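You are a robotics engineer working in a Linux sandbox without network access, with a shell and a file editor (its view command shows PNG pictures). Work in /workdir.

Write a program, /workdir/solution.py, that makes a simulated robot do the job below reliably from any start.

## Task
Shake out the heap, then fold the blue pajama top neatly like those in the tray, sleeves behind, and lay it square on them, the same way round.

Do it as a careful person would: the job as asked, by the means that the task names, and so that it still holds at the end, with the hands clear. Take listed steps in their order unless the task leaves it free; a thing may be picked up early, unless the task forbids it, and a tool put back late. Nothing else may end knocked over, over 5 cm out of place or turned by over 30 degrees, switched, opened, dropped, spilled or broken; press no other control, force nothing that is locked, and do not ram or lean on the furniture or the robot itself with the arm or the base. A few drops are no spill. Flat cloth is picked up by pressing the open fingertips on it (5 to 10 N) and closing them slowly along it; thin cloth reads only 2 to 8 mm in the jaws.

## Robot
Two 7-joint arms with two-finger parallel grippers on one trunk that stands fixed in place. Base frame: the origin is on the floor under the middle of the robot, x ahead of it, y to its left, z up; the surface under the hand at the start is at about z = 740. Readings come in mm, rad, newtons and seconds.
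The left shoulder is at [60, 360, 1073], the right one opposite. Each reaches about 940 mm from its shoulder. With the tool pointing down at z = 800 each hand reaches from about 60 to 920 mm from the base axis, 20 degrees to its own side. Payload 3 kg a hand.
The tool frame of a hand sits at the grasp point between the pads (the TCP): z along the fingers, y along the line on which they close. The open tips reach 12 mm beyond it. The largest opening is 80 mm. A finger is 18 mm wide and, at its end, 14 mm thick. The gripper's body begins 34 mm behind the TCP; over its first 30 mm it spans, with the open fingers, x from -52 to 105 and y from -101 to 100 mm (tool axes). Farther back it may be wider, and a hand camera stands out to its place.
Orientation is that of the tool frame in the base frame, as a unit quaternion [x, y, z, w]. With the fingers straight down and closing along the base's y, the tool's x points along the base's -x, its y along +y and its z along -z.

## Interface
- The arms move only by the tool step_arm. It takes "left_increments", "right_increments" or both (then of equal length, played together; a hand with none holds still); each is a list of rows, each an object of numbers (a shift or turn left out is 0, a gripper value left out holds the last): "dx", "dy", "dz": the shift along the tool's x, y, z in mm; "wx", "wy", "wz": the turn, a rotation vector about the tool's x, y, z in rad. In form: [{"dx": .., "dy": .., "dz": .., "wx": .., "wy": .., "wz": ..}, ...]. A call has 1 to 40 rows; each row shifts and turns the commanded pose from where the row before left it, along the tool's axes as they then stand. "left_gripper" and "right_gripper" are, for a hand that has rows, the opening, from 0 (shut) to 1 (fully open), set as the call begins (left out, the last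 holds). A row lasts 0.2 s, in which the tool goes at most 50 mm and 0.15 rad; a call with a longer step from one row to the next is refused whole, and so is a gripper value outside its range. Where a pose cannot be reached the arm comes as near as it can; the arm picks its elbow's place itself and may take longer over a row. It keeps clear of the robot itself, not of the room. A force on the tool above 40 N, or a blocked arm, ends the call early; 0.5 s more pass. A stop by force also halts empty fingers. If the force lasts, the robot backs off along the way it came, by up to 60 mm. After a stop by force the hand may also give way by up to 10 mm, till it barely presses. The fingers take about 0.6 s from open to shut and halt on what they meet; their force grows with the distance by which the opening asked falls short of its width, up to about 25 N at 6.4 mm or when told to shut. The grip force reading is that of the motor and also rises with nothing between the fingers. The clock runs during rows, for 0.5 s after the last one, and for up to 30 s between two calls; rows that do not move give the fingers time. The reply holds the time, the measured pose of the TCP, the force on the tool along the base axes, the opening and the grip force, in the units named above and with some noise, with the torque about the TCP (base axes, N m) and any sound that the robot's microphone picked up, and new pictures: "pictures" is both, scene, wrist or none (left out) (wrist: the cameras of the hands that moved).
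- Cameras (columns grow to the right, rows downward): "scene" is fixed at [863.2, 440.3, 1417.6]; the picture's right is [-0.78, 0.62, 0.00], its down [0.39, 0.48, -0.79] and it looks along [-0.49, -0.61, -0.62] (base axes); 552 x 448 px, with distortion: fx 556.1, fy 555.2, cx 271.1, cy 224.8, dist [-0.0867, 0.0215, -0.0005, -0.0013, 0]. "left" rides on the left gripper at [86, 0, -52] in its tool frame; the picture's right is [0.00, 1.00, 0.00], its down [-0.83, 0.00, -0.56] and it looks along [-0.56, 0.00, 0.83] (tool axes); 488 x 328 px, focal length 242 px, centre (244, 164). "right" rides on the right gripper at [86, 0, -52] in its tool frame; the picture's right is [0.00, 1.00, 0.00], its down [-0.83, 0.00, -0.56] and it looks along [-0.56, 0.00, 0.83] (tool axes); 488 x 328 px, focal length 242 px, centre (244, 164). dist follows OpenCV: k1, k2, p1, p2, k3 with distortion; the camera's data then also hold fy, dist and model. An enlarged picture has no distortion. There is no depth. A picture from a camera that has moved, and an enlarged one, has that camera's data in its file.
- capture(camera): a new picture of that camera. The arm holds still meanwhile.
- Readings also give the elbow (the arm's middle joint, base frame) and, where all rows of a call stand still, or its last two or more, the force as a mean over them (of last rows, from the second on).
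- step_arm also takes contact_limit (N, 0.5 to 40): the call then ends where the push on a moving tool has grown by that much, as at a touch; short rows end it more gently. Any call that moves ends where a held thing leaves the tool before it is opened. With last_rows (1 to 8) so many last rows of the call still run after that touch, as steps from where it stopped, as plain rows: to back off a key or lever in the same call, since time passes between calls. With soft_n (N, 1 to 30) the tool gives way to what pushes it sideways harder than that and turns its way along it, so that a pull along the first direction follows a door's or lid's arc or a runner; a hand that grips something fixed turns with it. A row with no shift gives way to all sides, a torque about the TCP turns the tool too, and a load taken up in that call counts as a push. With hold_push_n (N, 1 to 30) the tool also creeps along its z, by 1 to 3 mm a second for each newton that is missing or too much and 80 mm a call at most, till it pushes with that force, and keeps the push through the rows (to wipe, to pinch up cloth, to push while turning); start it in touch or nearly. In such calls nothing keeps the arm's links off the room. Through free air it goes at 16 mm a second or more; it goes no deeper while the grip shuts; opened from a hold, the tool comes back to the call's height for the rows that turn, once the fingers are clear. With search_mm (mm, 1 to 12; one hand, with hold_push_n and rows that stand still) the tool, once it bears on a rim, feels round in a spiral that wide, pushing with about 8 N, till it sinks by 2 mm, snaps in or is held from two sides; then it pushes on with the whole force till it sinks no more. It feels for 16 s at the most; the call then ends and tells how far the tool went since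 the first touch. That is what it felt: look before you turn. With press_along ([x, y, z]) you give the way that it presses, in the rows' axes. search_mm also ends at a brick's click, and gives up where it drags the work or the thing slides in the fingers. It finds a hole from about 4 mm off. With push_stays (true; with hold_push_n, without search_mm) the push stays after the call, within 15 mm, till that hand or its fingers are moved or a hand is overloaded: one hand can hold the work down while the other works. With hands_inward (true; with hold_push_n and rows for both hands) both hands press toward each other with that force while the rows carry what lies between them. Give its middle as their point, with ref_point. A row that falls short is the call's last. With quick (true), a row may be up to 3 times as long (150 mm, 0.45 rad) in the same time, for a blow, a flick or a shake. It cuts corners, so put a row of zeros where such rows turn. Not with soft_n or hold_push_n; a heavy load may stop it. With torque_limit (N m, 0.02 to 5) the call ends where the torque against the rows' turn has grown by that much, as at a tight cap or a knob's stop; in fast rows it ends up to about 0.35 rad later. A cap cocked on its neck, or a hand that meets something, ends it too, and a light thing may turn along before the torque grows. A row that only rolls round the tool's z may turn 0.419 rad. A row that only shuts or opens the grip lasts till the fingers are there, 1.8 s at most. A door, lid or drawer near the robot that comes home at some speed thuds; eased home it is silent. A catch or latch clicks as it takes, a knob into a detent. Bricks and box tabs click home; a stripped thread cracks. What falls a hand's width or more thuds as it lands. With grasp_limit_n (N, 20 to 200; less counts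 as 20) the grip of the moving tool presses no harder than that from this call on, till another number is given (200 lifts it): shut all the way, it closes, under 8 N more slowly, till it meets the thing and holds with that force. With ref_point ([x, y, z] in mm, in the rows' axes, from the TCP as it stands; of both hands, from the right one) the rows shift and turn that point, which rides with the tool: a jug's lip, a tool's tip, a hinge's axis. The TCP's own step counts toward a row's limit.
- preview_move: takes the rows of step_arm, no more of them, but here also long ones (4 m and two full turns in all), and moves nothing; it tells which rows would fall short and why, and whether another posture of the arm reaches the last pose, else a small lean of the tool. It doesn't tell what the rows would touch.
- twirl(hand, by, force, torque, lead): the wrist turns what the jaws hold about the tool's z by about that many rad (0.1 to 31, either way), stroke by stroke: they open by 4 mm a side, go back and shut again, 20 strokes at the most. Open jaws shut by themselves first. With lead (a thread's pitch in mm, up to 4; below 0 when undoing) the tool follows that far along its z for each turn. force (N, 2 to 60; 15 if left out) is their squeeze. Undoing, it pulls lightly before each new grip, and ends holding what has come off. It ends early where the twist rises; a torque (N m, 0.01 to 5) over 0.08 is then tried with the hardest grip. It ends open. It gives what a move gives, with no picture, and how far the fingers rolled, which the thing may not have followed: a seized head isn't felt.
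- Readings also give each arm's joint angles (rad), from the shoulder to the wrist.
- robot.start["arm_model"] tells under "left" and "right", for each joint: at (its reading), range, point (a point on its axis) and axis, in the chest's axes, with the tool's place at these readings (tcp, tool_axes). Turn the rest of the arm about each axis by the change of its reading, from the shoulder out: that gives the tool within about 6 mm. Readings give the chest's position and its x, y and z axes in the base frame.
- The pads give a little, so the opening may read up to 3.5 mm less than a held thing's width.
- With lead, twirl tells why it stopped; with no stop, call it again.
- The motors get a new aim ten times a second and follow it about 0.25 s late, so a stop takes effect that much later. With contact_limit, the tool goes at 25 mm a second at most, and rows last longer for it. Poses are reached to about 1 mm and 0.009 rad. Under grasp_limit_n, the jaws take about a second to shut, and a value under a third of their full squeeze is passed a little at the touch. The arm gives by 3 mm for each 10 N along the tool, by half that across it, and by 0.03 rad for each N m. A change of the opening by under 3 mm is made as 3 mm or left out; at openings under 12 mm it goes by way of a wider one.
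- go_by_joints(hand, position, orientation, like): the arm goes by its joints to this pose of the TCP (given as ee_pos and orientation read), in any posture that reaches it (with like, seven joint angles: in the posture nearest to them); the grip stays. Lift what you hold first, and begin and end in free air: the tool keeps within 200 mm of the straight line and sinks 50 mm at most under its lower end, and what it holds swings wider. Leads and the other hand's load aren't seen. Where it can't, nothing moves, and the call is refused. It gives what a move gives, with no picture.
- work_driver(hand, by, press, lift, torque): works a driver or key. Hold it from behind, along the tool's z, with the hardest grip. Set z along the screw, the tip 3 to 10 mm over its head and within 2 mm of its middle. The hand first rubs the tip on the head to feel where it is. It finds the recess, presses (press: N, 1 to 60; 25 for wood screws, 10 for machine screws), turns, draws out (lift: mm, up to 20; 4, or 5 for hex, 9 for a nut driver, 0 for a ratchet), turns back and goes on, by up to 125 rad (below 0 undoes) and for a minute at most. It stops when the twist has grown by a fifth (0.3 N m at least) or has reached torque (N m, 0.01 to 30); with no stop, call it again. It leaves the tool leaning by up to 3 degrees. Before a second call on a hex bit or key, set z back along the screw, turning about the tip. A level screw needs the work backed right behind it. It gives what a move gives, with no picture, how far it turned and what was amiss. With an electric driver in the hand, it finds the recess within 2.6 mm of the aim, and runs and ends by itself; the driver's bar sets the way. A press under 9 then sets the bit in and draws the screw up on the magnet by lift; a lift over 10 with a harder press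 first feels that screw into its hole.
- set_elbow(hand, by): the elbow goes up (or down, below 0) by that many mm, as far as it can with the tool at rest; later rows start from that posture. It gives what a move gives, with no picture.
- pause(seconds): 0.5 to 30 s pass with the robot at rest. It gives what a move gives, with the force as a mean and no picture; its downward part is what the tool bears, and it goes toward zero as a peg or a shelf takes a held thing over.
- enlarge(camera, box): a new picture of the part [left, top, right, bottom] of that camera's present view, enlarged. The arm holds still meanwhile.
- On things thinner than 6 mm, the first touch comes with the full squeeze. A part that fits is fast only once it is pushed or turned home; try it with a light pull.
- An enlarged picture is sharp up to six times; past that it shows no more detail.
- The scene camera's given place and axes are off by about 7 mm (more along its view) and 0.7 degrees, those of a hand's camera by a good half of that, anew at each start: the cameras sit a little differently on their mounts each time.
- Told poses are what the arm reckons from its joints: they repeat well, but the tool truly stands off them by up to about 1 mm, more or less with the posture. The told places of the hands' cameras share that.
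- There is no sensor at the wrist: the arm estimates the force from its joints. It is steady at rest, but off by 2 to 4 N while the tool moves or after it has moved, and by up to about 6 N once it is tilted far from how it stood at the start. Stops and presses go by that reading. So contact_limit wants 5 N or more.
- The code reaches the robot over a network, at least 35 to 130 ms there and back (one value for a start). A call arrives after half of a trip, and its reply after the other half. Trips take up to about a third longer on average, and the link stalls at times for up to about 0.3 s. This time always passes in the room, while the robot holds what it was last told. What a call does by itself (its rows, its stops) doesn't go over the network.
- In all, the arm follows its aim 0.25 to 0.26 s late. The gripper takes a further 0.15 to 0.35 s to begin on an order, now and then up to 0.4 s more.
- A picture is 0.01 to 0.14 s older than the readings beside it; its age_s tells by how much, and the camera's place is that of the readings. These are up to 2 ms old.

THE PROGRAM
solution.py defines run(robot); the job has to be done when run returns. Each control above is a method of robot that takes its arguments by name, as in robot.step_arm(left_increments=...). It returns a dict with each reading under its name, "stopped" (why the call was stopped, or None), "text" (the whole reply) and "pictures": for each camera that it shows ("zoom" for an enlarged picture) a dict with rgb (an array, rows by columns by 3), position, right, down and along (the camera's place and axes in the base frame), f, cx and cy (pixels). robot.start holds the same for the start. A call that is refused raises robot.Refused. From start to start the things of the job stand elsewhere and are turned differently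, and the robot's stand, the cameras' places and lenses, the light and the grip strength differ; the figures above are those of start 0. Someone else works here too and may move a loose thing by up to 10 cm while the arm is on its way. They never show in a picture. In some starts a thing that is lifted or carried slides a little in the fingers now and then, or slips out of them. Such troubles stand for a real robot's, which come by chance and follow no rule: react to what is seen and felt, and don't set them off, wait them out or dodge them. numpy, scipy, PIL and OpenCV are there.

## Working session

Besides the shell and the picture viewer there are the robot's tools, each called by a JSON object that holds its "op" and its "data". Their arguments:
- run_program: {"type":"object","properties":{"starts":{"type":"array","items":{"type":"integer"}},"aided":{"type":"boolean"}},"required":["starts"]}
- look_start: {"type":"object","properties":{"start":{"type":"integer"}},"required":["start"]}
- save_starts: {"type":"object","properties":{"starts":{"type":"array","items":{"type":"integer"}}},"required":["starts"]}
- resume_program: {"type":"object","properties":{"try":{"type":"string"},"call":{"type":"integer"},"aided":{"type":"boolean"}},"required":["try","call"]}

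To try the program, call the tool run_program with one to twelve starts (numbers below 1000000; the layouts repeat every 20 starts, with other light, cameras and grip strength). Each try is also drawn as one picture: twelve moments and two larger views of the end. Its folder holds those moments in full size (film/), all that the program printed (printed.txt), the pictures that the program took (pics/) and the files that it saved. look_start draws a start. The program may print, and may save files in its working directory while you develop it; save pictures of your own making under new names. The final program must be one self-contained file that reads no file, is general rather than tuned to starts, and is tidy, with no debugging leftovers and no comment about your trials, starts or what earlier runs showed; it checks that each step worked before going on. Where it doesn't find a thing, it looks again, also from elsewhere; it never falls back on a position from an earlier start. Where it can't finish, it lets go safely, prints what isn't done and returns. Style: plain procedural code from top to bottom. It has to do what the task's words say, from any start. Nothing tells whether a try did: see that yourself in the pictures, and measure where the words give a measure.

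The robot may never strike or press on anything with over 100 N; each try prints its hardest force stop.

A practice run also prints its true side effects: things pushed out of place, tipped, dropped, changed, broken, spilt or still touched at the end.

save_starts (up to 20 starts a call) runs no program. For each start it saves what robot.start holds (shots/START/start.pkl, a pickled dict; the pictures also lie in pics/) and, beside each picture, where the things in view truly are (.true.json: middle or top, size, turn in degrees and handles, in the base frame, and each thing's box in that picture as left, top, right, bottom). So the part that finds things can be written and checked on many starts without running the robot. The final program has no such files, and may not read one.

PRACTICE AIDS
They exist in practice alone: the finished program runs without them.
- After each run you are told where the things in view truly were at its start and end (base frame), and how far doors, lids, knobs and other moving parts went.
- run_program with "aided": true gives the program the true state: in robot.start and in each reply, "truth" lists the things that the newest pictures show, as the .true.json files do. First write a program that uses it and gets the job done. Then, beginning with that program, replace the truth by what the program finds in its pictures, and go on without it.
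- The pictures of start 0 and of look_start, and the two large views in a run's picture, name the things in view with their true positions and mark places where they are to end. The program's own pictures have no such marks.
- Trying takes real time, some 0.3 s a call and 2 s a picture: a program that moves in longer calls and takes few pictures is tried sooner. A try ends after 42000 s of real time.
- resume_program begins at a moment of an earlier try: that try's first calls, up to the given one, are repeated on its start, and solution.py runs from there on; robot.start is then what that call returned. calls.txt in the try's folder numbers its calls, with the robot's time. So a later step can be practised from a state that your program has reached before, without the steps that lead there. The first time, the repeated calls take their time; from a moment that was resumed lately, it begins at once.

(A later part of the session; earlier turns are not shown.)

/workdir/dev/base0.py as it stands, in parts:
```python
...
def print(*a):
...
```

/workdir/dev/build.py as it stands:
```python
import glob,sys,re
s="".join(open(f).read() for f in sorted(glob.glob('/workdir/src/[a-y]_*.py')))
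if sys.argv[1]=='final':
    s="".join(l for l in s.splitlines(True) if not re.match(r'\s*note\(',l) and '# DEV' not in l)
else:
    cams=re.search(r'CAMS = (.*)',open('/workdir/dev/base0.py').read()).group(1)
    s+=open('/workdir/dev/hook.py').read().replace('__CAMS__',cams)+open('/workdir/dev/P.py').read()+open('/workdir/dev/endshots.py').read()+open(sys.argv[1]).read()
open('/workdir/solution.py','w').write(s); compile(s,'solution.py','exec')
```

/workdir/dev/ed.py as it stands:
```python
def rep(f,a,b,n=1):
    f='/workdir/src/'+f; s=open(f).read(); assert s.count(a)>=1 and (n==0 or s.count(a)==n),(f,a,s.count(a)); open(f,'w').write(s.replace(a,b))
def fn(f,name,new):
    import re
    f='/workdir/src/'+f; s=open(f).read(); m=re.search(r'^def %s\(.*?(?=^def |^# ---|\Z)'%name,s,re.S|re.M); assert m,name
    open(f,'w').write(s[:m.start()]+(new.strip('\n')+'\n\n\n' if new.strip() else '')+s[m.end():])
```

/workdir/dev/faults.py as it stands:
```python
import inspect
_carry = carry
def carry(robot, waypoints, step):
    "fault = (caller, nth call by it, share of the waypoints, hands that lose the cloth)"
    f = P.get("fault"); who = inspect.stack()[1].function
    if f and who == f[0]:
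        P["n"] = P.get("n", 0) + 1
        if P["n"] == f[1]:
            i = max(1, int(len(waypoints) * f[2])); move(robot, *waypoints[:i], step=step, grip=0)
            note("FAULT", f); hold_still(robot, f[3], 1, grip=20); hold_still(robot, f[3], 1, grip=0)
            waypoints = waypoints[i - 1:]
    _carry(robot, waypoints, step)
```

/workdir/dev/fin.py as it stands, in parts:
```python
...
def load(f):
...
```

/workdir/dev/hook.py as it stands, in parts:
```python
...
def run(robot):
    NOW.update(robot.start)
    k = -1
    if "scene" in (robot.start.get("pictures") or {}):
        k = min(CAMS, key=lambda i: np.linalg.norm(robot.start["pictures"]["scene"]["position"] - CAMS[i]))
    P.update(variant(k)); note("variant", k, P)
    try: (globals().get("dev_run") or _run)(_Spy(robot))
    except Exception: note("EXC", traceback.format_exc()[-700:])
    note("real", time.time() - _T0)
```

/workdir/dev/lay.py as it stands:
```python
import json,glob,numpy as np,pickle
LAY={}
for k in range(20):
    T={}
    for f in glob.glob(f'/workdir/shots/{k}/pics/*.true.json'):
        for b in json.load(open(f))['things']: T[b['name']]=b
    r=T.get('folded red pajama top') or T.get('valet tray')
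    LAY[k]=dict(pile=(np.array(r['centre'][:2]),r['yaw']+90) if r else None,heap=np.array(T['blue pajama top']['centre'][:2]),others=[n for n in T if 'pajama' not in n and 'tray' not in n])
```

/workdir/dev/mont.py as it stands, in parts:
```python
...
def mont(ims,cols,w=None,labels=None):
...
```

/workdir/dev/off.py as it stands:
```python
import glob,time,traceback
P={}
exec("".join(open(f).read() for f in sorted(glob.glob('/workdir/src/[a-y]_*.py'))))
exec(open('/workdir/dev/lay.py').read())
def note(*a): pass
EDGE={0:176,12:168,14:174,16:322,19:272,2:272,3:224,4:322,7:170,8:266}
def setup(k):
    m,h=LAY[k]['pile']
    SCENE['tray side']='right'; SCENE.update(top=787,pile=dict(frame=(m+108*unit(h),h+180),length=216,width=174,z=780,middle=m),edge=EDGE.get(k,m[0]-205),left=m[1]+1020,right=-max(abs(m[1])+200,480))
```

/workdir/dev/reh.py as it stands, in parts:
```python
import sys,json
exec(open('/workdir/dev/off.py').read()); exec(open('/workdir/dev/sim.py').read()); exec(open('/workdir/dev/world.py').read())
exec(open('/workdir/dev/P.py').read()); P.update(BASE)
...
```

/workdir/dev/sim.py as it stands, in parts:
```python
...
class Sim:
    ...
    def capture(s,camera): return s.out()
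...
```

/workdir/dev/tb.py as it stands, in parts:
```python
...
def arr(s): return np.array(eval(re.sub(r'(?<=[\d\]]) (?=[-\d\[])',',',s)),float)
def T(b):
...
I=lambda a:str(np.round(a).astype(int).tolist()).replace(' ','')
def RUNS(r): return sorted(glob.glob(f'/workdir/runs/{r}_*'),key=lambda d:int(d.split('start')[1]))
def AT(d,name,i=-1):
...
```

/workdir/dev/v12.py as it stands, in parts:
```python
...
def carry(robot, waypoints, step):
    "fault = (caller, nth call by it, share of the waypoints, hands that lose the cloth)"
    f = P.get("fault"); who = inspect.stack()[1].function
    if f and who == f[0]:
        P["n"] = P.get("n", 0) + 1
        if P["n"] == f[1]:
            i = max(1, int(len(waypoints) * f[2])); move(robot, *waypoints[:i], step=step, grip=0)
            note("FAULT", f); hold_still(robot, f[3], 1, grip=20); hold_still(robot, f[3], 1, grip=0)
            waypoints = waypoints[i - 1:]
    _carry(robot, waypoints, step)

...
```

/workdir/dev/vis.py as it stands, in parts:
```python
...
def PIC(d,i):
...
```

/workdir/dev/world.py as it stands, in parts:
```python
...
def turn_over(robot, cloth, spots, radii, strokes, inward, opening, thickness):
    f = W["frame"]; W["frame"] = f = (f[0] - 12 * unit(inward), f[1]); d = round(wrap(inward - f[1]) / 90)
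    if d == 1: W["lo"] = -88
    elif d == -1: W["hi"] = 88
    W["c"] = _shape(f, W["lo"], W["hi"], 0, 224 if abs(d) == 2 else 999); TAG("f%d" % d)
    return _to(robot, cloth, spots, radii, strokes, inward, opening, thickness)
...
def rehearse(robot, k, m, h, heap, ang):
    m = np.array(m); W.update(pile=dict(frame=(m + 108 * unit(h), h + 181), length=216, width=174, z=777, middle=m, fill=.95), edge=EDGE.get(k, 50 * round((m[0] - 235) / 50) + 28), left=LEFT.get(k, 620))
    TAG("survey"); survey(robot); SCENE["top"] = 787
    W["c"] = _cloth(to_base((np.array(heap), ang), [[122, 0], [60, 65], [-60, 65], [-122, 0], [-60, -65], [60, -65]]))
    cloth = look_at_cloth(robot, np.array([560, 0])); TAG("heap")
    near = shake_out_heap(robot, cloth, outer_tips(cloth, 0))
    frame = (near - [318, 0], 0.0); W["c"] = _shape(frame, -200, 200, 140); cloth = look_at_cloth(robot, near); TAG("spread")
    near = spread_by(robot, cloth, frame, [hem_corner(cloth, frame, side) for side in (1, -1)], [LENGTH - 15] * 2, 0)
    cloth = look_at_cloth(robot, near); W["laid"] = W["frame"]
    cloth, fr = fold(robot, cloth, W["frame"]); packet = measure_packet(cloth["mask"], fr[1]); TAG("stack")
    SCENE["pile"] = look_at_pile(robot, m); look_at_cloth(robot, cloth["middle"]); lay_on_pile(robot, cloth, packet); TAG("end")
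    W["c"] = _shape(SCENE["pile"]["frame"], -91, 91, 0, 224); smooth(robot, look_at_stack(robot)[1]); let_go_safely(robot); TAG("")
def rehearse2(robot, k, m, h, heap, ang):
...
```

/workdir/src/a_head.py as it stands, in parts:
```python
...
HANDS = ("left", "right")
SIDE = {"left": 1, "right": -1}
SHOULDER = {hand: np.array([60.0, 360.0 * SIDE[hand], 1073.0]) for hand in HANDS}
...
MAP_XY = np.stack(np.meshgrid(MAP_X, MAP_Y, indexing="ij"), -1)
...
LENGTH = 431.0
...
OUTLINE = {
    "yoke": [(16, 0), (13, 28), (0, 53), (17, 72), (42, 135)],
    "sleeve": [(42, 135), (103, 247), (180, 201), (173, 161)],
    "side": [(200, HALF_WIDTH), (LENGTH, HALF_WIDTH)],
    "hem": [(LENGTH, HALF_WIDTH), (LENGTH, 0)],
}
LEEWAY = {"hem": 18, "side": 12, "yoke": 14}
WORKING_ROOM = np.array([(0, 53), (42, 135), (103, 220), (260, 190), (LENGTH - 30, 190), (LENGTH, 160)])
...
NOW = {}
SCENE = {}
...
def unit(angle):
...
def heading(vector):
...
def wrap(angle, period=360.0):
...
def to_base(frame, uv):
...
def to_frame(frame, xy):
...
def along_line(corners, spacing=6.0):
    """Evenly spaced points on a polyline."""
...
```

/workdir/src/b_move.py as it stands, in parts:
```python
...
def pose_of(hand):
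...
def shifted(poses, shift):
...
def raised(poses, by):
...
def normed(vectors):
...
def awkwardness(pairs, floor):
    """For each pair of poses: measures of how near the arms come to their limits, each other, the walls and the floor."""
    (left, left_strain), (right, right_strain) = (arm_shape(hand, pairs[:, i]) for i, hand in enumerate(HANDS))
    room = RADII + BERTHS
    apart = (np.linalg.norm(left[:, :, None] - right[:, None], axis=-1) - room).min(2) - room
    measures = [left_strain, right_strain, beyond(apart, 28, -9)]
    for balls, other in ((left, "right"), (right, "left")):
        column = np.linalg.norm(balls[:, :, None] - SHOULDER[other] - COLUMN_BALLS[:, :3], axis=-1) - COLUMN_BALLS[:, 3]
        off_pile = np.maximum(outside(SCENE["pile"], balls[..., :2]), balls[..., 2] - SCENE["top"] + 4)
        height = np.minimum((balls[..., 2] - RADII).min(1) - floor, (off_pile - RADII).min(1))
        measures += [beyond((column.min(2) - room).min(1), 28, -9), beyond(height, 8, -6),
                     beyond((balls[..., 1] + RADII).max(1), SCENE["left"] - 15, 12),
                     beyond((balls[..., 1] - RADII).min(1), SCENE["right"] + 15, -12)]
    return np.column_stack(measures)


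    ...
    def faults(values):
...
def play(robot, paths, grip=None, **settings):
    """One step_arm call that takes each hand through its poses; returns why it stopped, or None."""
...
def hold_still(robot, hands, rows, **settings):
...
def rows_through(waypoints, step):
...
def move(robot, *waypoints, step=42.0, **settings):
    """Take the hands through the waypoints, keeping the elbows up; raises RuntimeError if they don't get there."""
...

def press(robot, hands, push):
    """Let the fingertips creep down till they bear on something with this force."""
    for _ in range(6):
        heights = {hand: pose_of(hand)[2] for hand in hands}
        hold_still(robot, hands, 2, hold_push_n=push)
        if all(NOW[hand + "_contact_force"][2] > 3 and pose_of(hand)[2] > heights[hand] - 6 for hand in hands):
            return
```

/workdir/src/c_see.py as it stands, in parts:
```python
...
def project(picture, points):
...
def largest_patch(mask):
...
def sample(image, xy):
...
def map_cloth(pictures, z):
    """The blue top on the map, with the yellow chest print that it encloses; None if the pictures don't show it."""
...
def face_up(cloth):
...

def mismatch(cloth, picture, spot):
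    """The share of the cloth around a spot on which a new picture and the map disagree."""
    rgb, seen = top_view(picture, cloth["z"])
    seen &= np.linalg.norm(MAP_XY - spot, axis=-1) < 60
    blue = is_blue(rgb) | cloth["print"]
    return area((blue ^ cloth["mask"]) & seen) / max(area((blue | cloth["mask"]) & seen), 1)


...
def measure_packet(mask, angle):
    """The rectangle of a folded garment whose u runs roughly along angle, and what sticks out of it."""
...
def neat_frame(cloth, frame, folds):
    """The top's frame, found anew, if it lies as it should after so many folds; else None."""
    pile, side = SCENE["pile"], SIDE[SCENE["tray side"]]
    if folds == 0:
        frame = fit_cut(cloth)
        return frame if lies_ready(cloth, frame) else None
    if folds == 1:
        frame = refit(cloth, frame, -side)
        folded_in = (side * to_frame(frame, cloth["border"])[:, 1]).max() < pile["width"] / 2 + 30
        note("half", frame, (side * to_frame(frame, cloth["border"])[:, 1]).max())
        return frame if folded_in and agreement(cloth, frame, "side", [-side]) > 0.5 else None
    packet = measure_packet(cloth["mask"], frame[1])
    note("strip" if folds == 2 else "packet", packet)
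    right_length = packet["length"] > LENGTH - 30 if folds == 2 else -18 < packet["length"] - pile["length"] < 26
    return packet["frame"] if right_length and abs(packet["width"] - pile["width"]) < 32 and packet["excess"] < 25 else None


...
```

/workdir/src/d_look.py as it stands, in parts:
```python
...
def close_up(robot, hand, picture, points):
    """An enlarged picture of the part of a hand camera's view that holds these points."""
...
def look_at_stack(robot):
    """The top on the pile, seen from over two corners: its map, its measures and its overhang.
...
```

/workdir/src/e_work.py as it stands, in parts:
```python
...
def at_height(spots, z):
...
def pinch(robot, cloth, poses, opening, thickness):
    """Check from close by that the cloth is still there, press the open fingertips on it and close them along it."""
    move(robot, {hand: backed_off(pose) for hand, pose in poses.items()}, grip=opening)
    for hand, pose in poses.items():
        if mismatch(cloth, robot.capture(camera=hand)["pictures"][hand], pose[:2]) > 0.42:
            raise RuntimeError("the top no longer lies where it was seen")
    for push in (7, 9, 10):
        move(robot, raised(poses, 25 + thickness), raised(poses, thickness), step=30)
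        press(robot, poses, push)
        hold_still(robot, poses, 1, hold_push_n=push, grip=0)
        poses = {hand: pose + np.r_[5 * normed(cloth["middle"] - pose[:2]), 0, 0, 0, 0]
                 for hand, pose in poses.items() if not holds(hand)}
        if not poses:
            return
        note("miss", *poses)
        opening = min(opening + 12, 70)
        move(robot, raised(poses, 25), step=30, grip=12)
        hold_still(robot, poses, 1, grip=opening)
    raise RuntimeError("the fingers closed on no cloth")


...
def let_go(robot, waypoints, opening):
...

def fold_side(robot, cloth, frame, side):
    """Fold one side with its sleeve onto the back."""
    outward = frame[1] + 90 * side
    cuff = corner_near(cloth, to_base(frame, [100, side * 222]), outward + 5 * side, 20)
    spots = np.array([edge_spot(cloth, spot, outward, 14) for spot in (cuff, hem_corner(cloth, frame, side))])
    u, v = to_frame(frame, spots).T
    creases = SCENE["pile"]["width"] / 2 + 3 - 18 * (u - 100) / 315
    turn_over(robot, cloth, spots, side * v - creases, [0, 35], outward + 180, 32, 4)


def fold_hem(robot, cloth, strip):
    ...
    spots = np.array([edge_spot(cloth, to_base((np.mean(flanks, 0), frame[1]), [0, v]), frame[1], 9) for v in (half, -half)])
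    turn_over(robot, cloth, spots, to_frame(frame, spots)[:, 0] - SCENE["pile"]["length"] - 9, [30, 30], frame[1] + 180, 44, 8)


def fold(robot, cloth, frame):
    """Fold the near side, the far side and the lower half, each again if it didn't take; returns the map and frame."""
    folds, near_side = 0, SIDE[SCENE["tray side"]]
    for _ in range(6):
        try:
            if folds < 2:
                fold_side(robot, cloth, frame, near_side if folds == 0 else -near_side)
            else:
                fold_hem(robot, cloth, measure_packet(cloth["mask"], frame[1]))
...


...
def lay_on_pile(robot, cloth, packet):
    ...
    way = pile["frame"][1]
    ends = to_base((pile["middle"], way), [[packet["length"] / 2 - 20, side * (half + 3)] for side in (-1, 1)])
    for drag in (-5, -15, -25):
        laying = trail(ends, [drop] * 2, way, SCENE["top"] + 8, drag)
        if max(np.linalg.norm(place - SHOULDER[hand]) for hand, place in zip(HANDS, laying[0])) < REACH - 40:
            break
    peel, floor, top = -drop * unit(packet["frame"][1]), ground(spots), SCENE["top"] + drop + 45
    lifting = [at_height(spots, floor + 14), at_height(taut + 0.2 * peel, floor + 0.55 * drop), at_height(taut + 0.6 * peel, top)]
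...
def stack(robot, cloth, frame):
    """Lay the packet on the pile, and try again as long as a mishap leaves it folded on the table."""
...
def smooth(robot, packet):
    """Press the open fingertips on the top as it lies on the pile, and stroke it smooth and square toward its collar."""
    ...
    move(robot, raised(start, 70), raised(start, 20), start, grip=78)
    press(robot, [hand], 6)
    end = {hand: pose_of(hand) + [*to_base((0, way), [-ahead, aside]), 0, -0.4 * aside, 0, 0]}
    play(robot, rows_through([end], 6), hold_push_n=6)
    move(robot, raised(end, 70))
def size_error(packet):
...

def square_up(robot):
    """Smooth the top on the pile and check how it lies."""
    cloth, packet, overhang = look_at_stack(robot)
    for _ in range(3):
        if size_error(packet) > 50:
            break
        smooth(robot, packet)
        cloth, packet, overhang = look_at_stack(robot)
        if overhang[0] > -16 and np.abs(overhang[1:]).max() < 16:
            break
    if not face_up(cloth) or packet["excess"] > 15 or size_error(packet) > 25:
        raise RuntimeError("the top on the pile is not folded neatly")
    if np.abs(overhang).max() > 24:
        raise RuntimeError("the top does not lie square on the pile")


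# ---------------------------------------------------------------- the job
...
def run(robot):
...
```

View /tmp/m.png

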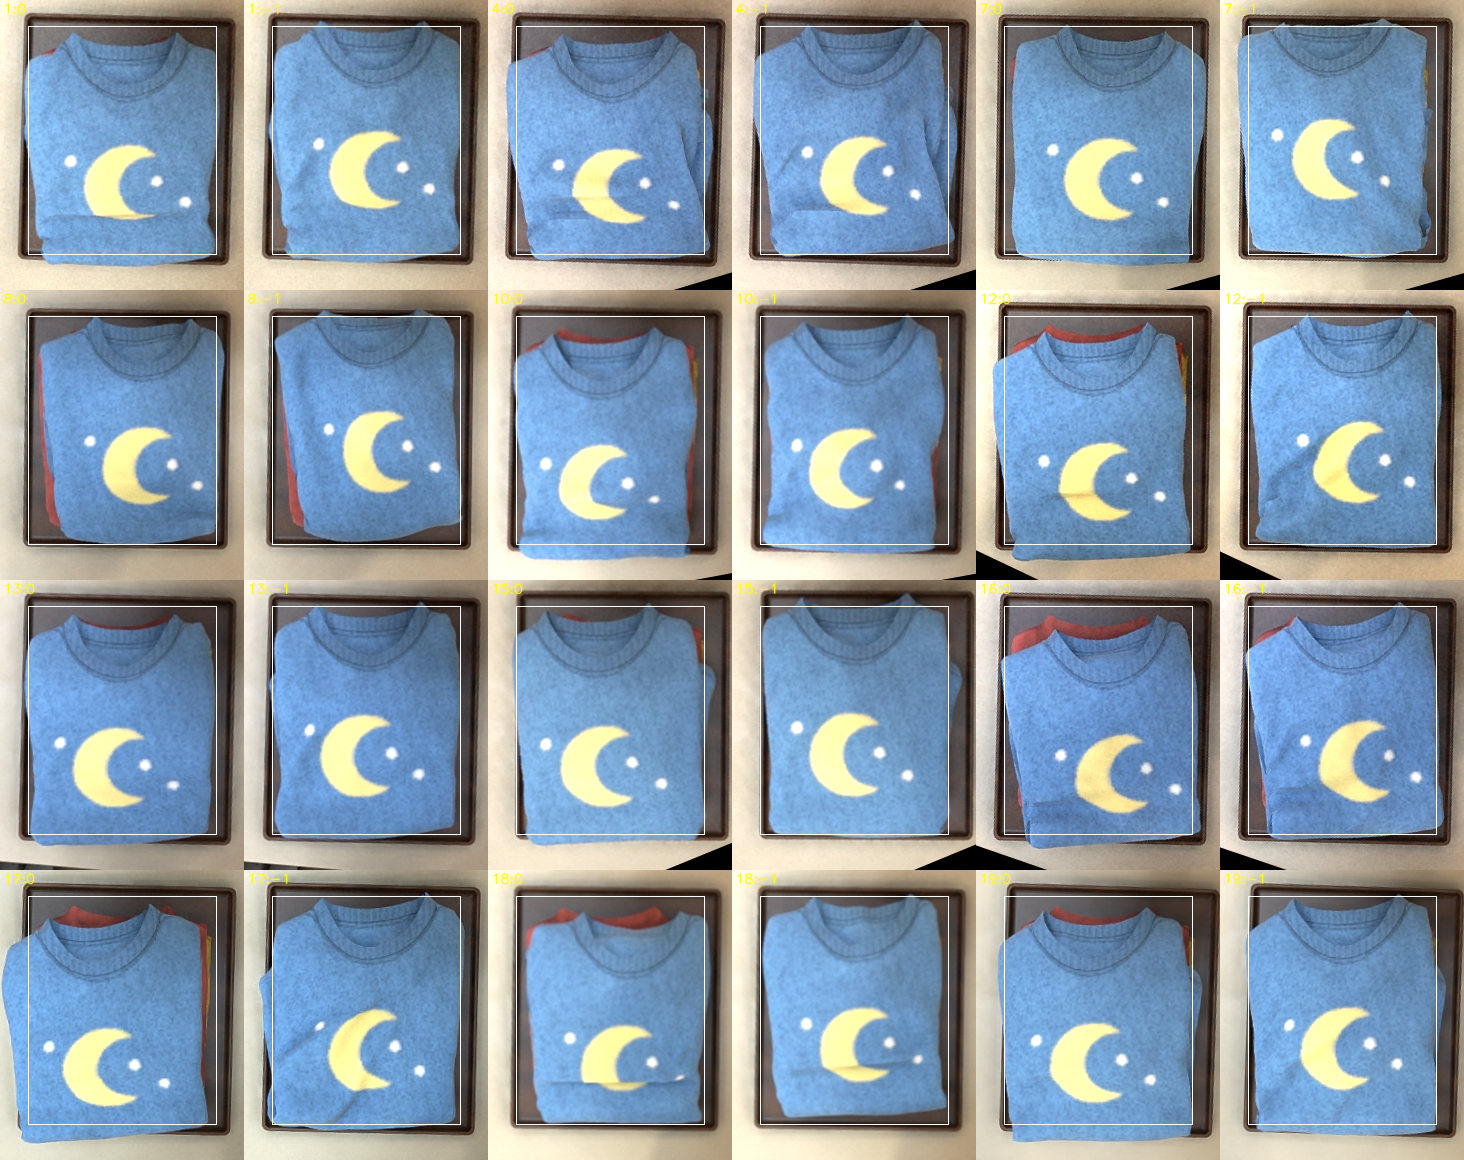

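```bash
cd /workdir && python3 - <<'E'
exec(open('/workdir/dev/ed.py').read())
fn('b_move.py','press','''
def press(robot, hands, push):
    """Let the fingertips creep down till they bear on something with this force; returns how that force reads."""
    reading = push + float(np.clip(np.mean([NOW[hand + "_contact_force"][2] for hand in hands]), -2, 2.5))
    for _ in range(12):
        hold_still(robot, hands, 3, hold_push_n=reading)
        if all(NOW[hand + "_contact_force"][2] > reading - 2.3 for hand in hands):
            return reading
    raise RuntimeError("the fingertips touched nothing")
''')
rep('e_work.py','''        press(robot, poses, push)
        hold_still(robot, poses, 1, hold_push_n=push, grip=0)
''','''        reading = press(robot, poses, push)
        hold_still(robot, poses, 1, hold_push_n=reading, grip=0)
''')
rep('e_work.py','''    press(robot, [hand], 6)
''','''    reading = press(robot, [hand], 6)
''')
rep('e_work.py','hold_push_n=6)','hold_push_n=reading)')
s=open('/workdir/src/b_move.py').read().rstrip('\n')+'\n\n'; open('/workdir/src/b_move.py','w').write(s)
open('/workdir/dev/v13.py','w').write('''
def variant(k): return dict(u=50, by=20, push=6, grip=78)
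def side_shot(robot):
    p = robot.capture(camera="scene")["pictures"]["scene"]; pile = SCENE["pile"]
    box = at_height(to_base((pile["middle"], pile["frame"][1]), [[u, v] for u in (-120, 120) for v in (-95, 95)]), 790)
    note("side", close_up(robot, "scene", p, box)["id"])
def dev_run(robot):
    SCENE.update(__SCENE__)
    pile, hand = SCENE["pile"], "right"; way = pile["frame"][1]
    cloth, packet, overhang = look_at_stack(robot); side_shot(robot)
    spot = to_base(packet["frame"], [packet["length"] - P["u"], 0])
    lean = np.interp(np.linalg.norm(spot - SHOULDER[hand][:2]), [250, 360], [26, 0])
    start = {hand: np.r_[spot, SCENE["top"] + 36, wrap(way, 180), lean * unit(way)]}
    move(robot, raised(start, 70), raised(start, 20), start, grip=P["grip"])
    reading = press(robot, [hand], P["push"])
    end = {hand: pose_of(hand) + [*P["by"] * unit(way), 0, 0, 0, 0]}
    play(robot, rows_through([end], 6), hold_push_n=reading)
    move(robot, raised(end, 70))
    cloth, packet, overhang = look_at_stack(robot); side_shot(robot)
    smooth(robot, packet)
    cloth, packet, overhang = look_at_stack(robot); side_shot(robot)
''')
open('/workdir/dev/res.py','w').write('''
# res.py rundir variantfile [key=val ...] : dev build for a resume, with the scene that run measured
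exec(open('/workdir/dev/tb.py').read()); import os
log=open('/workdir/runs/'+sys.argv[1]+'/log.txt').read()
s=re.search(r'scene \\{pile:\\{frame:\\[(\\[.*?\\]) (\\S+)\\] middle:(\\[.*?\\]) length:(\\d+) width:(\\d+).* z:(\\d+).*edge:(\\d+) right:(\\S+) left:(\\d+)',log)
A=lambda x:'np.array(%s)'%arr(x).tolist()
sc='{"pile": dict(frame=(%s, %s), middle=%s, length=%s, width=%s, z=%s), "top": 784, "tray side": "right", "edge": %s, "right": %s, "left": %s}'%(A(s[1]),s[2],A(s[3]),*s.groups()[3:])
v=open('/workdir/'+sys.argv[2]).read().replace('__SCENE__',sc)+'\\n_v = variant\\ndef variant(k): return dict(_v(k), %s)\\n'%', '.join(sys.argv[3:])
open('/tmp/v.py','w').write(v); os.system('python3 /workdir/dev/build.py /tmp/v.py'); print(sc)
''')
E
python3 dev/res.py 023_start114 dev/v13.py; grep -n "final\|slide" runs/023_start114/log.txt runs/023_start119/log.txt | cut -c1-80; grep "^#1[34][0-9] " runs/023_start114/trace.txt | cut -c1-100; grep "^#\(19[5-9]\|20[0-5]\) " runs/023_start119/trace.txt | cut -c1-100
```

```text
{"pile": dict(frame=(np.array([501.0, -481.0]), 155), middle=np.array([404.0, -435.0]), length=216, width=174, z=778), "top": 784, "tray side": "right", "edge": 198, "right": -715, "left": 644}
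runs/023_start114/log.txt:18:#147 t216 final {frame:[[506 -487] 155] middle:[397
runs/023_start114/log.txt:20:#150 t218 slide [443 -457] [11 -1.97 0 0]
runs/023_start114/log.txt:22:#159 t228 final {frame:[[517 -490] 156] middle:[405
runs/023_start119/log.txt:22:#204 t288 final {frame:[[574 -168] -171] middle:[46
runs/023_start119/log.txt:24:#207 t290 slide [505 -179] [30 12 0 0]
runs/023_start119/log.txt:26:#220 t305 final {frame:[[604 -187] -176] middle:[49
#130 t188.1 r1932 step_arm 14 {left_gripper:0 right_gripper:0} stop=None
#131 t189.9 r1957 step_arm 5 {left_gripper:0 right_gripper:0} stop=None
#132 t191.6 r1989 step_arm 5 {left_gripper:0 right_gripper:0} stop=None
#133 t192.7 r2008 set_elbow 0 {hand:right by:200} stop=None
#134 t194.3 r2037 step_arm 5 {left_gripper:0 right_gripper:0} stop=None
#135 t195.3 r2055 set_elbow 0 {hand:right by:200} stop=None
#136 t196.9 r2084 step_arm 5 {left_gripper:0 right_gripper:0} stop=None
#137 t198.0 r2101 set_elbow 0 {hand:right by:200} stop=None
#138 t199.6 r2128 step_arm 5 {left_gripper:0 right_gripper:0} stop=None
#139 t200.9 r2148 set_elbow 0 {hand:right by:200} stop=None
#140 t202.1 r2165 step_arm 3 {} stop=None
#141 t206.5 r2246 step_arm 19 {left_gripper:0 right_gripper:0} stop=None
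#142 t207.7 r2270 step_arm 1 {left_gripper:0.25 right_gripper:0.25} stop=None
#143 t209.6 r2291 step_arm 6 {} stop=None
#144 t213.4 r2293 step_arm 16 {left_gripper:1.00 right_gripper:1.00} stop=None
#145 t-1.0 r2294 capture 0 {camera:right} stop=None
#146 t215.6 r2295 step_arm 4 {left_gripper:1.00 right_gripper:1.00} stop=None
#147 t-1.0 r2295 capture 0 {camera:right} stop=None
#148 t217.8 r2297 step_arm 2 {left_gripper:1.00 right_gripper:1.00} stop=None
#149 t-1.0 r2297 capture 0 {camera:right} stop=None
#195 t278.0 r2403 step_arm 1 {left_gripper:0.25 right_gripper:0.25} stop=None
#196 t279.7 r2414 step_arm 5 {} stop=None
#197 t280.7 r2415 step_arm 1 {} stop=None
#198 t282.2 r2416 step_arm 5 {left_gripper:1.00 right_gripper:1.00} stop=None
#199 t283.8 r2417 step_arm 5 {left_gripper:1.00 right_gripper:1.00} stop=None
#200 t285.4 r2418 step_arm 5 {left_gripper:1.00 right_gripper:1.00} stop=None
#201 t-1.0 r2418 capture 0 {camera:right} stop=None
#202 t286.9 r2419 step_arm 4 {left_gripper:1.00 right_gripper:1.00} stop=None
#203 t287.7 r2419 set_elbow 0 {hand:right by:200} stop=None
#204 t-1.0 r2420 capture 0 {camera:right} stop=None
#205 t289.7 r2421 step_arm 2 {left_gripper:1.00 right_gripper:1.00} stop=None
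```

```bash
cd /workdir && python3 - <<'E'
s=open('/workdir/dev/v13.py').read()
s=s.replace('grip=78)\n','grip=78, op=20, st=20, up=3, extra=1)\n',1)
s=s.replace('''    cloth, packet, overhang = look_at_stack(robot); side_shot(robot)
    spot''','''    poses = {h: pose_of(h) for h in HANDS}; a = shifted(poses, [*P["st"] * unit(way), P["up"]])
    d = 35 * normed((poses["left"] - poses["right"])[:2])
    let_go(robot, [a, {h: a[h] + [*d * SIDE[h], 100, 0, 0, 0] for h in HANDS}], P["op"])
    cloth, packet, overhang = look_at_stack(robot); side_shot(robot)
    if not P["extra"]: return
    spot''')
open('/workdir/dev/v13.py','w').write(s)
E
python3 dev/res.py 023_start114 dev/v13.py; sed -n 139,143p runs/023_start114/calls.txt | cut -c1-150
```

```text
{"pile": dict(frame=(np.array([501.0, -481.0]), 155), middle=np.array([404.0, -435.0]), length=216, width=174, z=778), "top": 784, "tray side": "right", "edge": 198, "right": -715, "left": 644}
139 200.9 s set_elbow
140 202.1 s step_arm
141 206.5 s step_arm
142 207.7 s step_arm
143 209.6 s step_arm
```

{"op": "resume_program", "data": {"try": "023_start114", "call": 141, "aided": true}}

```text
start 114: the program ran to its end; ended at 247 s after 39 calls; force stops 0; side effects: none; picture: runs/024_start114/film.png
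truly, at the start (base frame, mm): blue pajama top middle [656.0, -23.0, 772.0], its own corners (two of the hem, then the upper outer ends) [[579.0, -6.0, 741.0], [651.0, -18.0, 741.0], [677.0, -131.0, 741.0], [624.0, 66.0, 741.0]], the middle of its top edge [731.0, -68.0, 745.0], 21% lying open; folded red pajama top middle [404.0, -434.0, 776.0], turned -116.0 degrees; folded yellow pajama top middle [398.0, -436.0, 755.0], turned -119.0 degrees; valet tray middle [401.0, -438.0, 747.0], turned -117.0 degrees
truly, at the end (base frame, mm): blue pajama top middle [386.0, -431.0, 800.0], its own corners (two of the hem, then the upper outer ends) [[470.0, -436.0, 789.0], [428.0, -502.0, 791.0], [376.0, -484.0, 808.0], [422.0, -404.0, 807.0]], the middle of its top edge [489.0, -500.0, 788.0], 29% lying open; folded red pajama top middle [404.0, -434.0, 776.0], turned -116.0 degrees; folded yellow pajama top middle [398.0, -436.0, 755.0], turned -119.0 degrees; valet tray middle [401.0, -438.0, 747.0], turned -117.0 degrees
```

```bash
cd /workdir; cat > dev/sd.py <<'E'
# sd.py run.. : top and side shots of the stack
exec(open('/workdir/dev/tb.py').read()); top=[];side=[];labs=[]
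for d in sum(map(RUNS,sys.argv[1:]),[]):
    log=open(d+'/log.txt').read(); k=int(d.split('start')[1]); m,h=LAY[k%20]['pile']; f=(m,h+180)
    for i,(a,b) in enumerate(zip(re.findall(r'shots a (\S+)',log),re.findall(r' side (\S+)',log))):
        p=PIC(d,a); XY=to_base(f,np.stack(np.meshgrid(np.arange(-140,150.),np.arange(-170,170.),indexing='ij'),-1)); q=project(p,np.dstack([XY,np.full(XY.shape[:2],800)])).astype(np.float32)
        im=cv2.remap(p['rgb'],q[...,0],q[...,1],cv2.INTER_LINEAR)[...,::-1]; top.append(np.clip(im*(200/np.median(im[80:220,110:230,0])),0,255).astype(np.uint8).copy())
        side.append(cv2.resize(np.clip(PIC(d,b)['rgb'][...,::-1]*1.3,0,255).astype(np.uint8),(340,290))); labs.append(d.split('/')[-1]+':%d'%i)
    print(*[l[:200] for l in re.findall(r'(?:variant|EXC|slide).*|length.*off.*',log)],sep='\n')
    print([T(b)[2]-787 for b in re.split(r'\n(?=#)',open(d+'/trace.txt').read()) if T(b) and 'enlarge' in b])
cv2.imwrite('/tmp/m.png',mont(top+side,len(top),None,labs+labs))
E
python3 dev/sd.py 024; python3 dev/pr.py 024 1
```

```text
variant -1 {u:50 by:20 push:6 grip:78 op:20 st:20 up:3 extra:1}
length:238 width:178 excess:7 fill:0.94} 3448 off [0.73 -2.09 13 7]
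length:237 width:179 excess:9 fill:0.94} 3396 off [-8 -1.25 20 7]
slide [434 -456] [25 -4 0 0]
length:251 width:178 excess:7 fill:0.94} 3640 off [9 -0.40 14 3]
[39, 39, 37, 37, 35, 35]
114 #12 820/-1.5 815/-0.8 811/2.6 811/0.6 g77.0
114 #26 817/-1.1 811/1.5 810/5.0 808/0.3 g77.0
```

View /tmp/m.png

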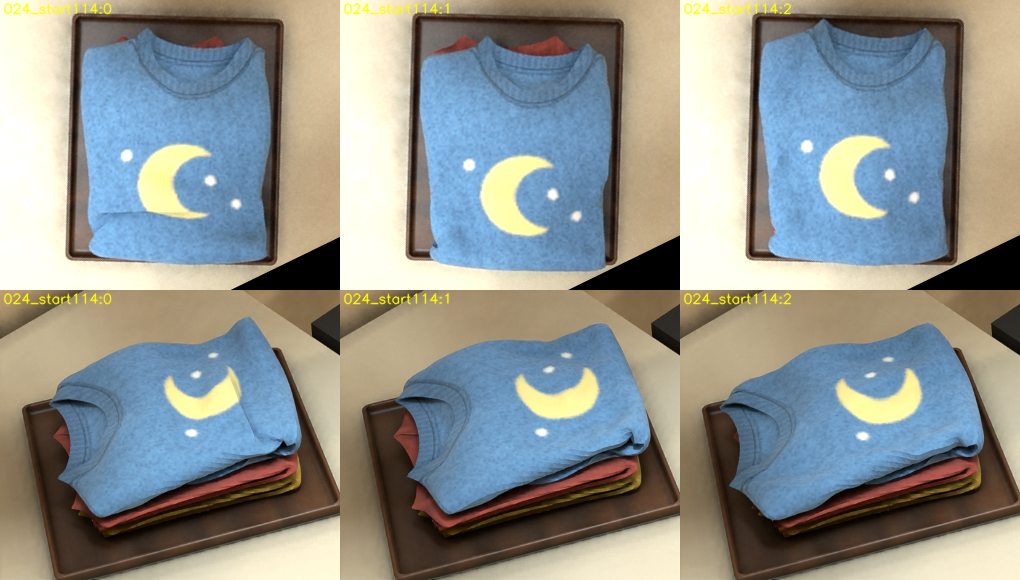

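```bash
cd /workdir && ls runs/024_start114/pics | tail -5; python3 - <<'E'
exec(open('/workdir/dev/tb.py').read()); import json
f=sorted(glob.glob('/workdir/shots/14/pics/*.true.json'))
j=json.load(open(f[-1])); print({k:v for k,v in j.items() if k!='things'})
for b in j['things']: print(b)
for d in RUNS('023')[2:6]+RUNS('023')[-2:]:
    for name in ('state','strip','packet','final'):
        try: pics,z,t=AT(d,name,-1)
        except Exception as e: continue
        c=map_cloth(pics,z); C=t[3][:,:2]; e=[C[1]-C[0],C[3]-C[0]]; fr=(C.mean(0),heading(e[0])); uv=to_frame(fr,c['border']); h=np.linalg.norm(e,axis=1)/2
        print(d[-3:],name,'true box',I(2*h),'seen',I(np.ptp(uv,axis=0)),'beyond',I(-uv.min(0)-h),I(uv.max(0)-h),'head',round(fr[1]),t[4])
E
```

```text
209_zoom.png
210_scene.json
210_scene.png
211_zoom.json
211_zoom.png
{'time_s': 0.0}
{'name': 'blue pajama top', 'centre': [656.0, -23.0, 772.0], 'corners': [[740.0, -92.0, 742.0], [615.0, 92.0, 743.0], [573.0, 53.0, 744.0], [671.0, -149.0, 748.0]], 'top_z': 851.0, 'own_corners': [[579.0, -6.0, 741.0], [651.0, -18.0, 741.0], [677.0, -131.0, 741.0], [624.0, 66.0, 741.0]], 'lies_open': 0.21, 'neck': [731.0, -68.0, 745.0], 'box': [267, 281, 408, 397]}
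{'name': 'folded red pajama top', 'centre': [404.0, -434.0, 776.0], 'size': [189.0, 229.0, 21.0], 'yaw': -116.0, 'tilt': 0, 'foot_top_z': [766.0, 787.0]}
{'name': 'valet tray', 'centre': [401.0, -438.0, 747.0], 'size': [240.0, 280.0, 14.0], 'yaw': -117.0, 'tilt': 0, 'foot_top_z': [740.0, 754.0]}
102 state true box [372,305] seen [443,426] beyond [10,54] [61,66] head 118 0.93
102 strip true box [406,143] seen [433,191] beyond [6,23] [22,26] head 117 0.51
102 packet true box [184,175] seen [212,190] beyond [8,13] [20,1] head 121 0.27
102 final true box [188,201] seen [205,246] beyond [14,27] [3,18] head 99 0.30
103 state true box [349,304] seen [454,401] beyond [18,35] [87,62] head 120 0.93
103 strip true box [405,140] seen [438,169] beyond [7,9] [26,20] head 124 0.48
103 packet true box [190,171] seen [212,169] beyond [2,-1] [19,-1] head 128 0.25
103 final true box [205,185] seen [248,195] beyond [28,-2] [15,12] head -174 0.28
107 state true box [333,309] seen [465,432] beyond [47,32] [85,91] head 78 0.94
107 strip true box [415,151] seen [442,186] beyond [9,15] [18,20] head 91 0.49
107 packet true box [191,170] seen [215,173] beyond [3,0] [21,3] head 92 0.25
107 final true box [200,164] seen [241,193] beyond [22,11] [19,19] head 160 0.27
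108 state true box [374,308] seen [443,394] beyond [0,41] [70,45] head 115 0.93
108 strip true box [418,140] seen [435,169] beyond [-4,11] [21,17] head 116 0.47
108 packet true box [184,163] seen [212,166] beyond [4,-1] [24,3] head 115 0.25
108 final true box [196,196] seen [207,246] beyond [0,38] [11,12] head 86 0.29
119 state true box [357,298] seen [455,422] beyond [12,49] [85,75] head 112 0.94
119 strip true box [404,135] seen [441,187] beyond [4,22] [33,30] head 110 0.47
119 packet true box [167,171] seen [218,180] beyond [14,1] [36,8] head 110 0.25
119 final true box [178,192] seen [189,226] beyond [9,25] [2,10] head 96 0.26
128 state true box [371,311] seen [451,402] beyond [8,43] [72,48] head 113 0.93
128 strip true box [407,154] seen [440,179] beyond [9,10] [24,15] head 113 0.50
128 packet true box [187,173] seen [215,186] beyond [7,5] [22,7] head 114 0.26
128 final true box [208,196] seen [243,208] beyond [22,10] [12,2] head 178 0.30
```

```bash
cd /workdir && python3 - <<'E'
exec(open('/workdir/dev/tb.py').read())
def collar_offset(cloth, packet):
    neck = np.vstack([along_line(OUTLINE["yoke"][:4], 3) * [1, side] for side in (1, -1)])
    tries = [(to_base(packet["frame"], [u, v]), packet["frame"][1] + turn) for u in range(-6, 19, 3) for v in range(-60, 61, 4) for turn in range(-16, 17, 4)]
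    best = min(tries, key=lambda frame: np.abs(sample(cloth["depth"], to_base(frame, neck))).mean())
    return to_frame(packet["frame"], best[0])[1]
o=[]
for d in RUNS('017')+RUNS('018')+RUNS('023'):
    log=open(d+'/log.txt').read()
    if ' final ' not in log: continue
    pics,z,t=AT(d,'final',-1); c=map_cloth(pics,z); pk=measure_packet(c['mask'],LAY[int(d.split('start')[1])%20]['pile'][1]+180)
    uv=to_frame(pk['frame'],MAP_XY[largest_patch(c['print'])])
    o.append('%s:%s/%d'%(d.split('/')[-1][1:].replace('_start','.'),I(uv.mean(0)) if len(uv) else '-',collar_offset(c,pk)))
print(*o)
E
```

```text
17.1:[149,-8]/12 17.4:[151,-11]/11 17.7:[143,-16]/3 17.8:[153,-5]/15 17.10:[153,-17]/0 17.12:[147,-3]/11 17.13:[152,-16]/8 17.15:[156,-20]/-3 17.16:[152,-2]/11 17.17:[157,-9]/12 17.18:[153,-7]/16 17.19:[152,-16]/0 18.0:[145,-4]/3 18.2:[158,-9]/16 18.3:[156,-16]/4 18.5:[143,-13]/8 18.6:[141,-18]/0 18.9:[159,-18]/12 18.13:[160,-15]/11 18.14:[145,-11]/7 18.17:[155,-16]/-7 18.19:[152,-10]/19 23.100:[154,-9]/7 23.101:[130,20]/51 23.102:[154,-7]/0 23.103:[153,-14]/19 23.107:[148,-14]/20 23.108:[158,-23]/-20 23.109:[146,-19]/0 23.112:[148,-9]/0 23.114:[154,-10]/24 23.117:[151,-8]/15 23.119:[158,-7]/12 23.128:[156,-7]/16
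```

```bash
cd /workdir && python3 - <<'E'
exec(open('/workdir/dev/tb.py').read())
def collar_offset(cloth, packet):
    neck = np.vstack([along_line(OUTLINE["yoke"][:4], 3) * [1, side] for side in (1, -1)])
    tries = [(to_base(packet["frame"], [u, v]), packet["frame"][1] + turn) for u in range(-6, 19, 3) for v in range(-40, 41, 2) for turn in range(-16, 17, 4)]
    best = min(tries, key=lambda frame: np.abs(sample(cloth["depth"], to_base(frame, neck))).mean())
    u,v=to_frame(packet['frame'],MAP_XY[cloth['mask']]).T; s=v[np.abs(u-55)<5]
    return to_frame(packet["frame"], best[0])[1]-(s.max()+s.min())/2, np.ptp(s), packet['length']
A=[]
for d in RUNS('017')+RUNS('018')+RUNS('023'):
    log=open(d+'/log.txt').read()
    if ' final ' not in log or d.endswith('101'): continue
    r=[]
    for name in ('strip','packet','final'):
        h=float(re.findall(name+r' \{frame:\[\[.*?\] (\S+)\]',log)[-1])
        pics,z,t=AT(d,name,-1); c=map_cloth(pics,z); r+=collar_offset(c,measure_packet(c['mask'],h))
    A.append(r)
A=np.array(A); print(A[-11:].round().astype(int)); print(A.mean(0).round(1),A.std(0).round(1)); print(np.corrcoef(A[:,[0,3,6]].T).round(2))
E
```

```text
[[  5 175 452   0 177 218   3 197 231]
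 [-10 187 431 -12 189 210   0 203 242]
 [ -1 166 432  -5 167 212  18 192 239]
 [-12 165 440 -12 164 214  18 178 240]
 [ -6 162 431  -2 165 209 -14 191 243]
 [  0 173 449   3 173 213  -1 182 218]
 [  3 182 443  -6 182 215   1 188 237]
 [-11 181 432 -10 180 213  25 188 245]
 [ -2 166 441  -3 167 207  12 176 235]
 [-16 178 434  -7 177 217   9 186 222]
 [-13 177 436  -6 184 215  11 192 240]]
[ -4.5 175.8 436.1  -5.3 176.7 212.3   7.5 189.1 237.6] [8.2 8.3 5.3 8.1 8.3 4.2 8.  8.2 6.6]
[[ 1.    0.7  -0.58]
 [ 0.7   1.   -0.53]
 [-0.58 -0.53  1.  ]]
```

```bash
cd /workdir && python3 - <<'E'
exec(open('/workdir/dev/ed.py').read())
f='e_work.py'
rep('b_move.py','SCENE["top"] + 4)','SCENE["top"])')
rep(f,'SCENE["top"] + 8,','SCENE["top"] + 12,'); rep(f,'drop + 45','drop + 49')
rep(f,'packet["length"] / 2 - 20','packet["length"] / 2 - 26')
rep(f,'SCENE["pile"]["length"] - 9','SCENE["pile"]["length"] - 4')
rep(f,'''def fold_side(robot, cloth, frame, side):
    """Fold one side with its sleeve onto the back."""''','''def fold_side(robot, cloth, frame, side, crease):
    """Fold one side with its sleeve onto the back, that far from the middle at the shoulder and nearer at the hem."""''')
rep(f,'''    creases = SCENE["pile"]["width"] / 2 + 3 - 18 * (u - 100) / 315
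''','''    creases = crease - 18 * (u - 100) / 315
''')
rep(f,'''    folds, near_side = 0, SIDE[SCENE["tray side"]]
''','''    folds, near_side, half = 0, SIDE[SCENE["tray side"]], SCENE["pile"]["width"] / 2
''')
rep(f,'''            if folds < 2:
                fold_side(robot, cloth, frame, near_side if folds == 0 else -near_side)
''','''            if folds == 0:
                fold_side(robot, cloth, frame, near_side, half + 6)
            elif folds == 1:
                fold_side(robot, cloth, frame, -near_side, half - 3)
''')
rep('c_see.py','''packet["length"] > LENGTH - 30 if folds == 2 else -18 < packet["length"] - pile["length"] < 26''','''packet["length"] > LENGTH - 30 if folds == 2 else -26 < packet["length"] - pile["length"] < 18''')
rep('c_see.py','pile["width"] / 2 + 30','pile["width"] / 2 + 33')
rep('c_see.py','''def mismatch(''','''def centred(cloth, packet):
    """Whether the top's front shows in the middle of the packet, going by the chest print below the collar."""
    return face_up(cloth) and abs(to_frame(packet["frame"], MAP_XY[cloth["print"]].mean(0))[1] - PRINT_ASIDE) < 22


def mismatch(''')
rep('a_head.py','''LEEWAY =''','''PRINT_ASIDE = -14.0
LEEWAY =''')
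fn(f,'smooth','''
def smooth(robot, packet, end):
    """Press the open fingertips on the top on the pile; stroke it smooth and square toward its fold (1) or collar (-1)."""
    pile, hand = SCENE["pile"], SCENE["tray side"]
    way = pile["frame"][1]
    u, least = (packet["length"] - 50, 15) if end > 0 else (70, 6)
    spot = to_base(packet["frame"], [u, 0])
    aside = np.clip(-1.3 * to_frame(pile["frame"], spot)[1], -24, 24)
    ahead = np.clip(2 * end * (pile["middle"] - packet["middle"]) @ unit(way), least + 0.4 * abs(aside), 30)
    lean = np.interp(np.linalg.norm(spot - SHOULDER[hand][:2]), [250, 380], [30, 0])
    start = {hand: np.r_[spot, SCENE["top"] + 38, wrap(way, 180), lean * unit(way)]}
    note("slide", spot, [ahead, aside, 0, end])
    move(robot, raised(start, 70), raised(start, 20), start, grip=78)
    reading = press(robot, [hand], 6)
    stroked = {hand: pose_of(hand) + [*to_base((0, way), [end * ahead, aside]), 0, 0.4 * end * aside, 0, 0]}
    play(robot, rows_through([stroked], 6), hold_push_n=reading)
    move(robot, raised(stroked, 70))
''')
fn(f,'square_up','''
def square_up(robot):
    """Smooth the top on the pile and check how it lies."""
    cloth, packet, overhang = look_at_stack(robot)
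    for end in (1, -1, 1, -1):
        if size_error(packet) > 50:
            break
        smooth(robot, packet, end)
        cloth, packet, overhang = look_at_stack(robot)
        if end < 0 and np.abs(overhang).max() < 16:
            break
    if not centred(cloth, packet) or packet["excess"] > 15 or size_error(packet) > 25:
        raise RuntimeError("the top on the pile is not folded neatly")
    if np.abs(overhang).max() > 24:
        raise RuntimeError("the top does not lie square on the pile")
''')
w=open('/workdir/dev/world.py').read().replace('smooth(robot, look_at_stack(robot)[1]);','smooth(robot, look_at_stack(robot)[1], 1); smooth(robot, look_at_stack(robot)[1], -1);').replace('= 787','= 784').replace('0, 224 if abs','0, 212 if abs')
open('/workdir/dev/world.py','w').write(w)
w=open('/workdir/dev/sim.py').read().replace("[0,0,7]","[0,0,12]"); open('/workdir/dev/sim.py','w').write(w)
E
bash dev/reh.sh; grep -h " half " runs/023*/log.txt | cut -c1-60
```

```text
0 [360. 256.] -48  
1 [492. 400.] -72  |f1 4.2@0,3  |f-2 3.2@6,24  |stack 3.3@0,24  wall2 elb110
2 [420. 280.] -57  |f-2 3.1@0,10  sw-39 
3 [372. 244.] -54  |f-2 3.0@0,11  
4 [528. 340.] -75  |f2 2.9@0,28 clear-5 q482 |stack 3.1@0,24 clear2
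5 [432. 280.] -60  |heap clear3 |spread tray10 |f-2 3.1@0,10  
6 [432. 280.] -60  |heap clear3 |f-2 3.1@0,10  
7 [360. 244.] -54  |stack 5.1@13,5  joint5
8 [408. 256.] -54  |f-2 3.1@0,10  
9 [360. 244.] -51   
10 [408. 268.] -54  |f-2 3.1@0,10  
11 [372. 292.] -51  |heap clear3 
12 [360. 244.] -54  |stack 2.4@0,7 clear3 
13 [372. 244.] -54  |spread clear3 |f-2 3.0@0,11  
14 [360. 232.] -54  |heap clear3 |f-2 3.1@0,11   
15 [528. 352.] -75  |heap clear3 |f2 2.9@0,28 clear-6 |stack 3.2@0,24  
16 [528. 340.] -75  |f2 2.9@0,28 clear-10 q482 |stack 3.2@0,24 
17 [480. 364.] -69  |f-2 3.1@6,28  wall2
18 [384. 292.] -54  
19 [480. 424.] -69  elb113 |f-1 3.1@0,4 q481 |f-2 4.2@0,28  |stack 3.2@0,24  elb111 |end wall5 elb109
#87 t122 half [[374 262] -52] 194
#146 t206 half [[365 245] -49] 93
#84 t132 half [[491 404] -72] 84
#81 t116 half [[434 284] -61] 91
#81 t113 half [[371 240] -54] 79
#84 t122 half [[366 232] -54] 85
#432 t601 half [[497 234] -87] 91
#108 t143 half [[421 265] -60] 84
#80 t111 half [[359 231] -55] 95
#82 t125 half [[358 238] -53] 92
#83 t115 half [[362 243] -54] 85
#84 t126 half [[479 371] -70] 85
#128 t168 half [[434 403] -63] 86
#106 t144 half [[438 279] -63] 88
```

```bash
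cd /workdir && python3 - <<'E'
exec(open('/workdir/dev/lay.py').read())
h=open('/workdir/dev/hook.py').read()
h=h.replace('''    P.update(variant(k))''','''    for b in robot.start.get("truth") or []:
        if b["name"].startswith("blue") and k >= 0: k = int(np.argmin(np.linalg.norm(np.array(%s) - b["centre"][:2], axis=1)))
    P.update(variant(k))'''%[LAY[k]['heap'].tolist() for k in range(20)])
open('/workdir/dev/hook.py','w').write(h)
s=open('/workdir/dev/faults.py').read().replace('waypoints = waypoints[i - 1:]','raise RuntimeError("injected slip")')
open('/workdir/dev/faults.py','w').write(s)
open('/workdir/dev/v12.py','w').write(s+'''
def variant(k):
    L, R = ("left",), ("right",)
    f = {6: ("lay_on_pile", 2, 1, R), 2: ("turn_over", 3, 0.2, R), 3: ("lay_on_pile", 1, 0.5, HANDS), 14: ("turn_over", 2, 0.2, R)}.get(k)
    return dict(fault=f, tag=str(f and f[0][:5] + str(f[1])))
''')
E
python3 dev/build.py dev/v12.py
```

```text
(no output)
```

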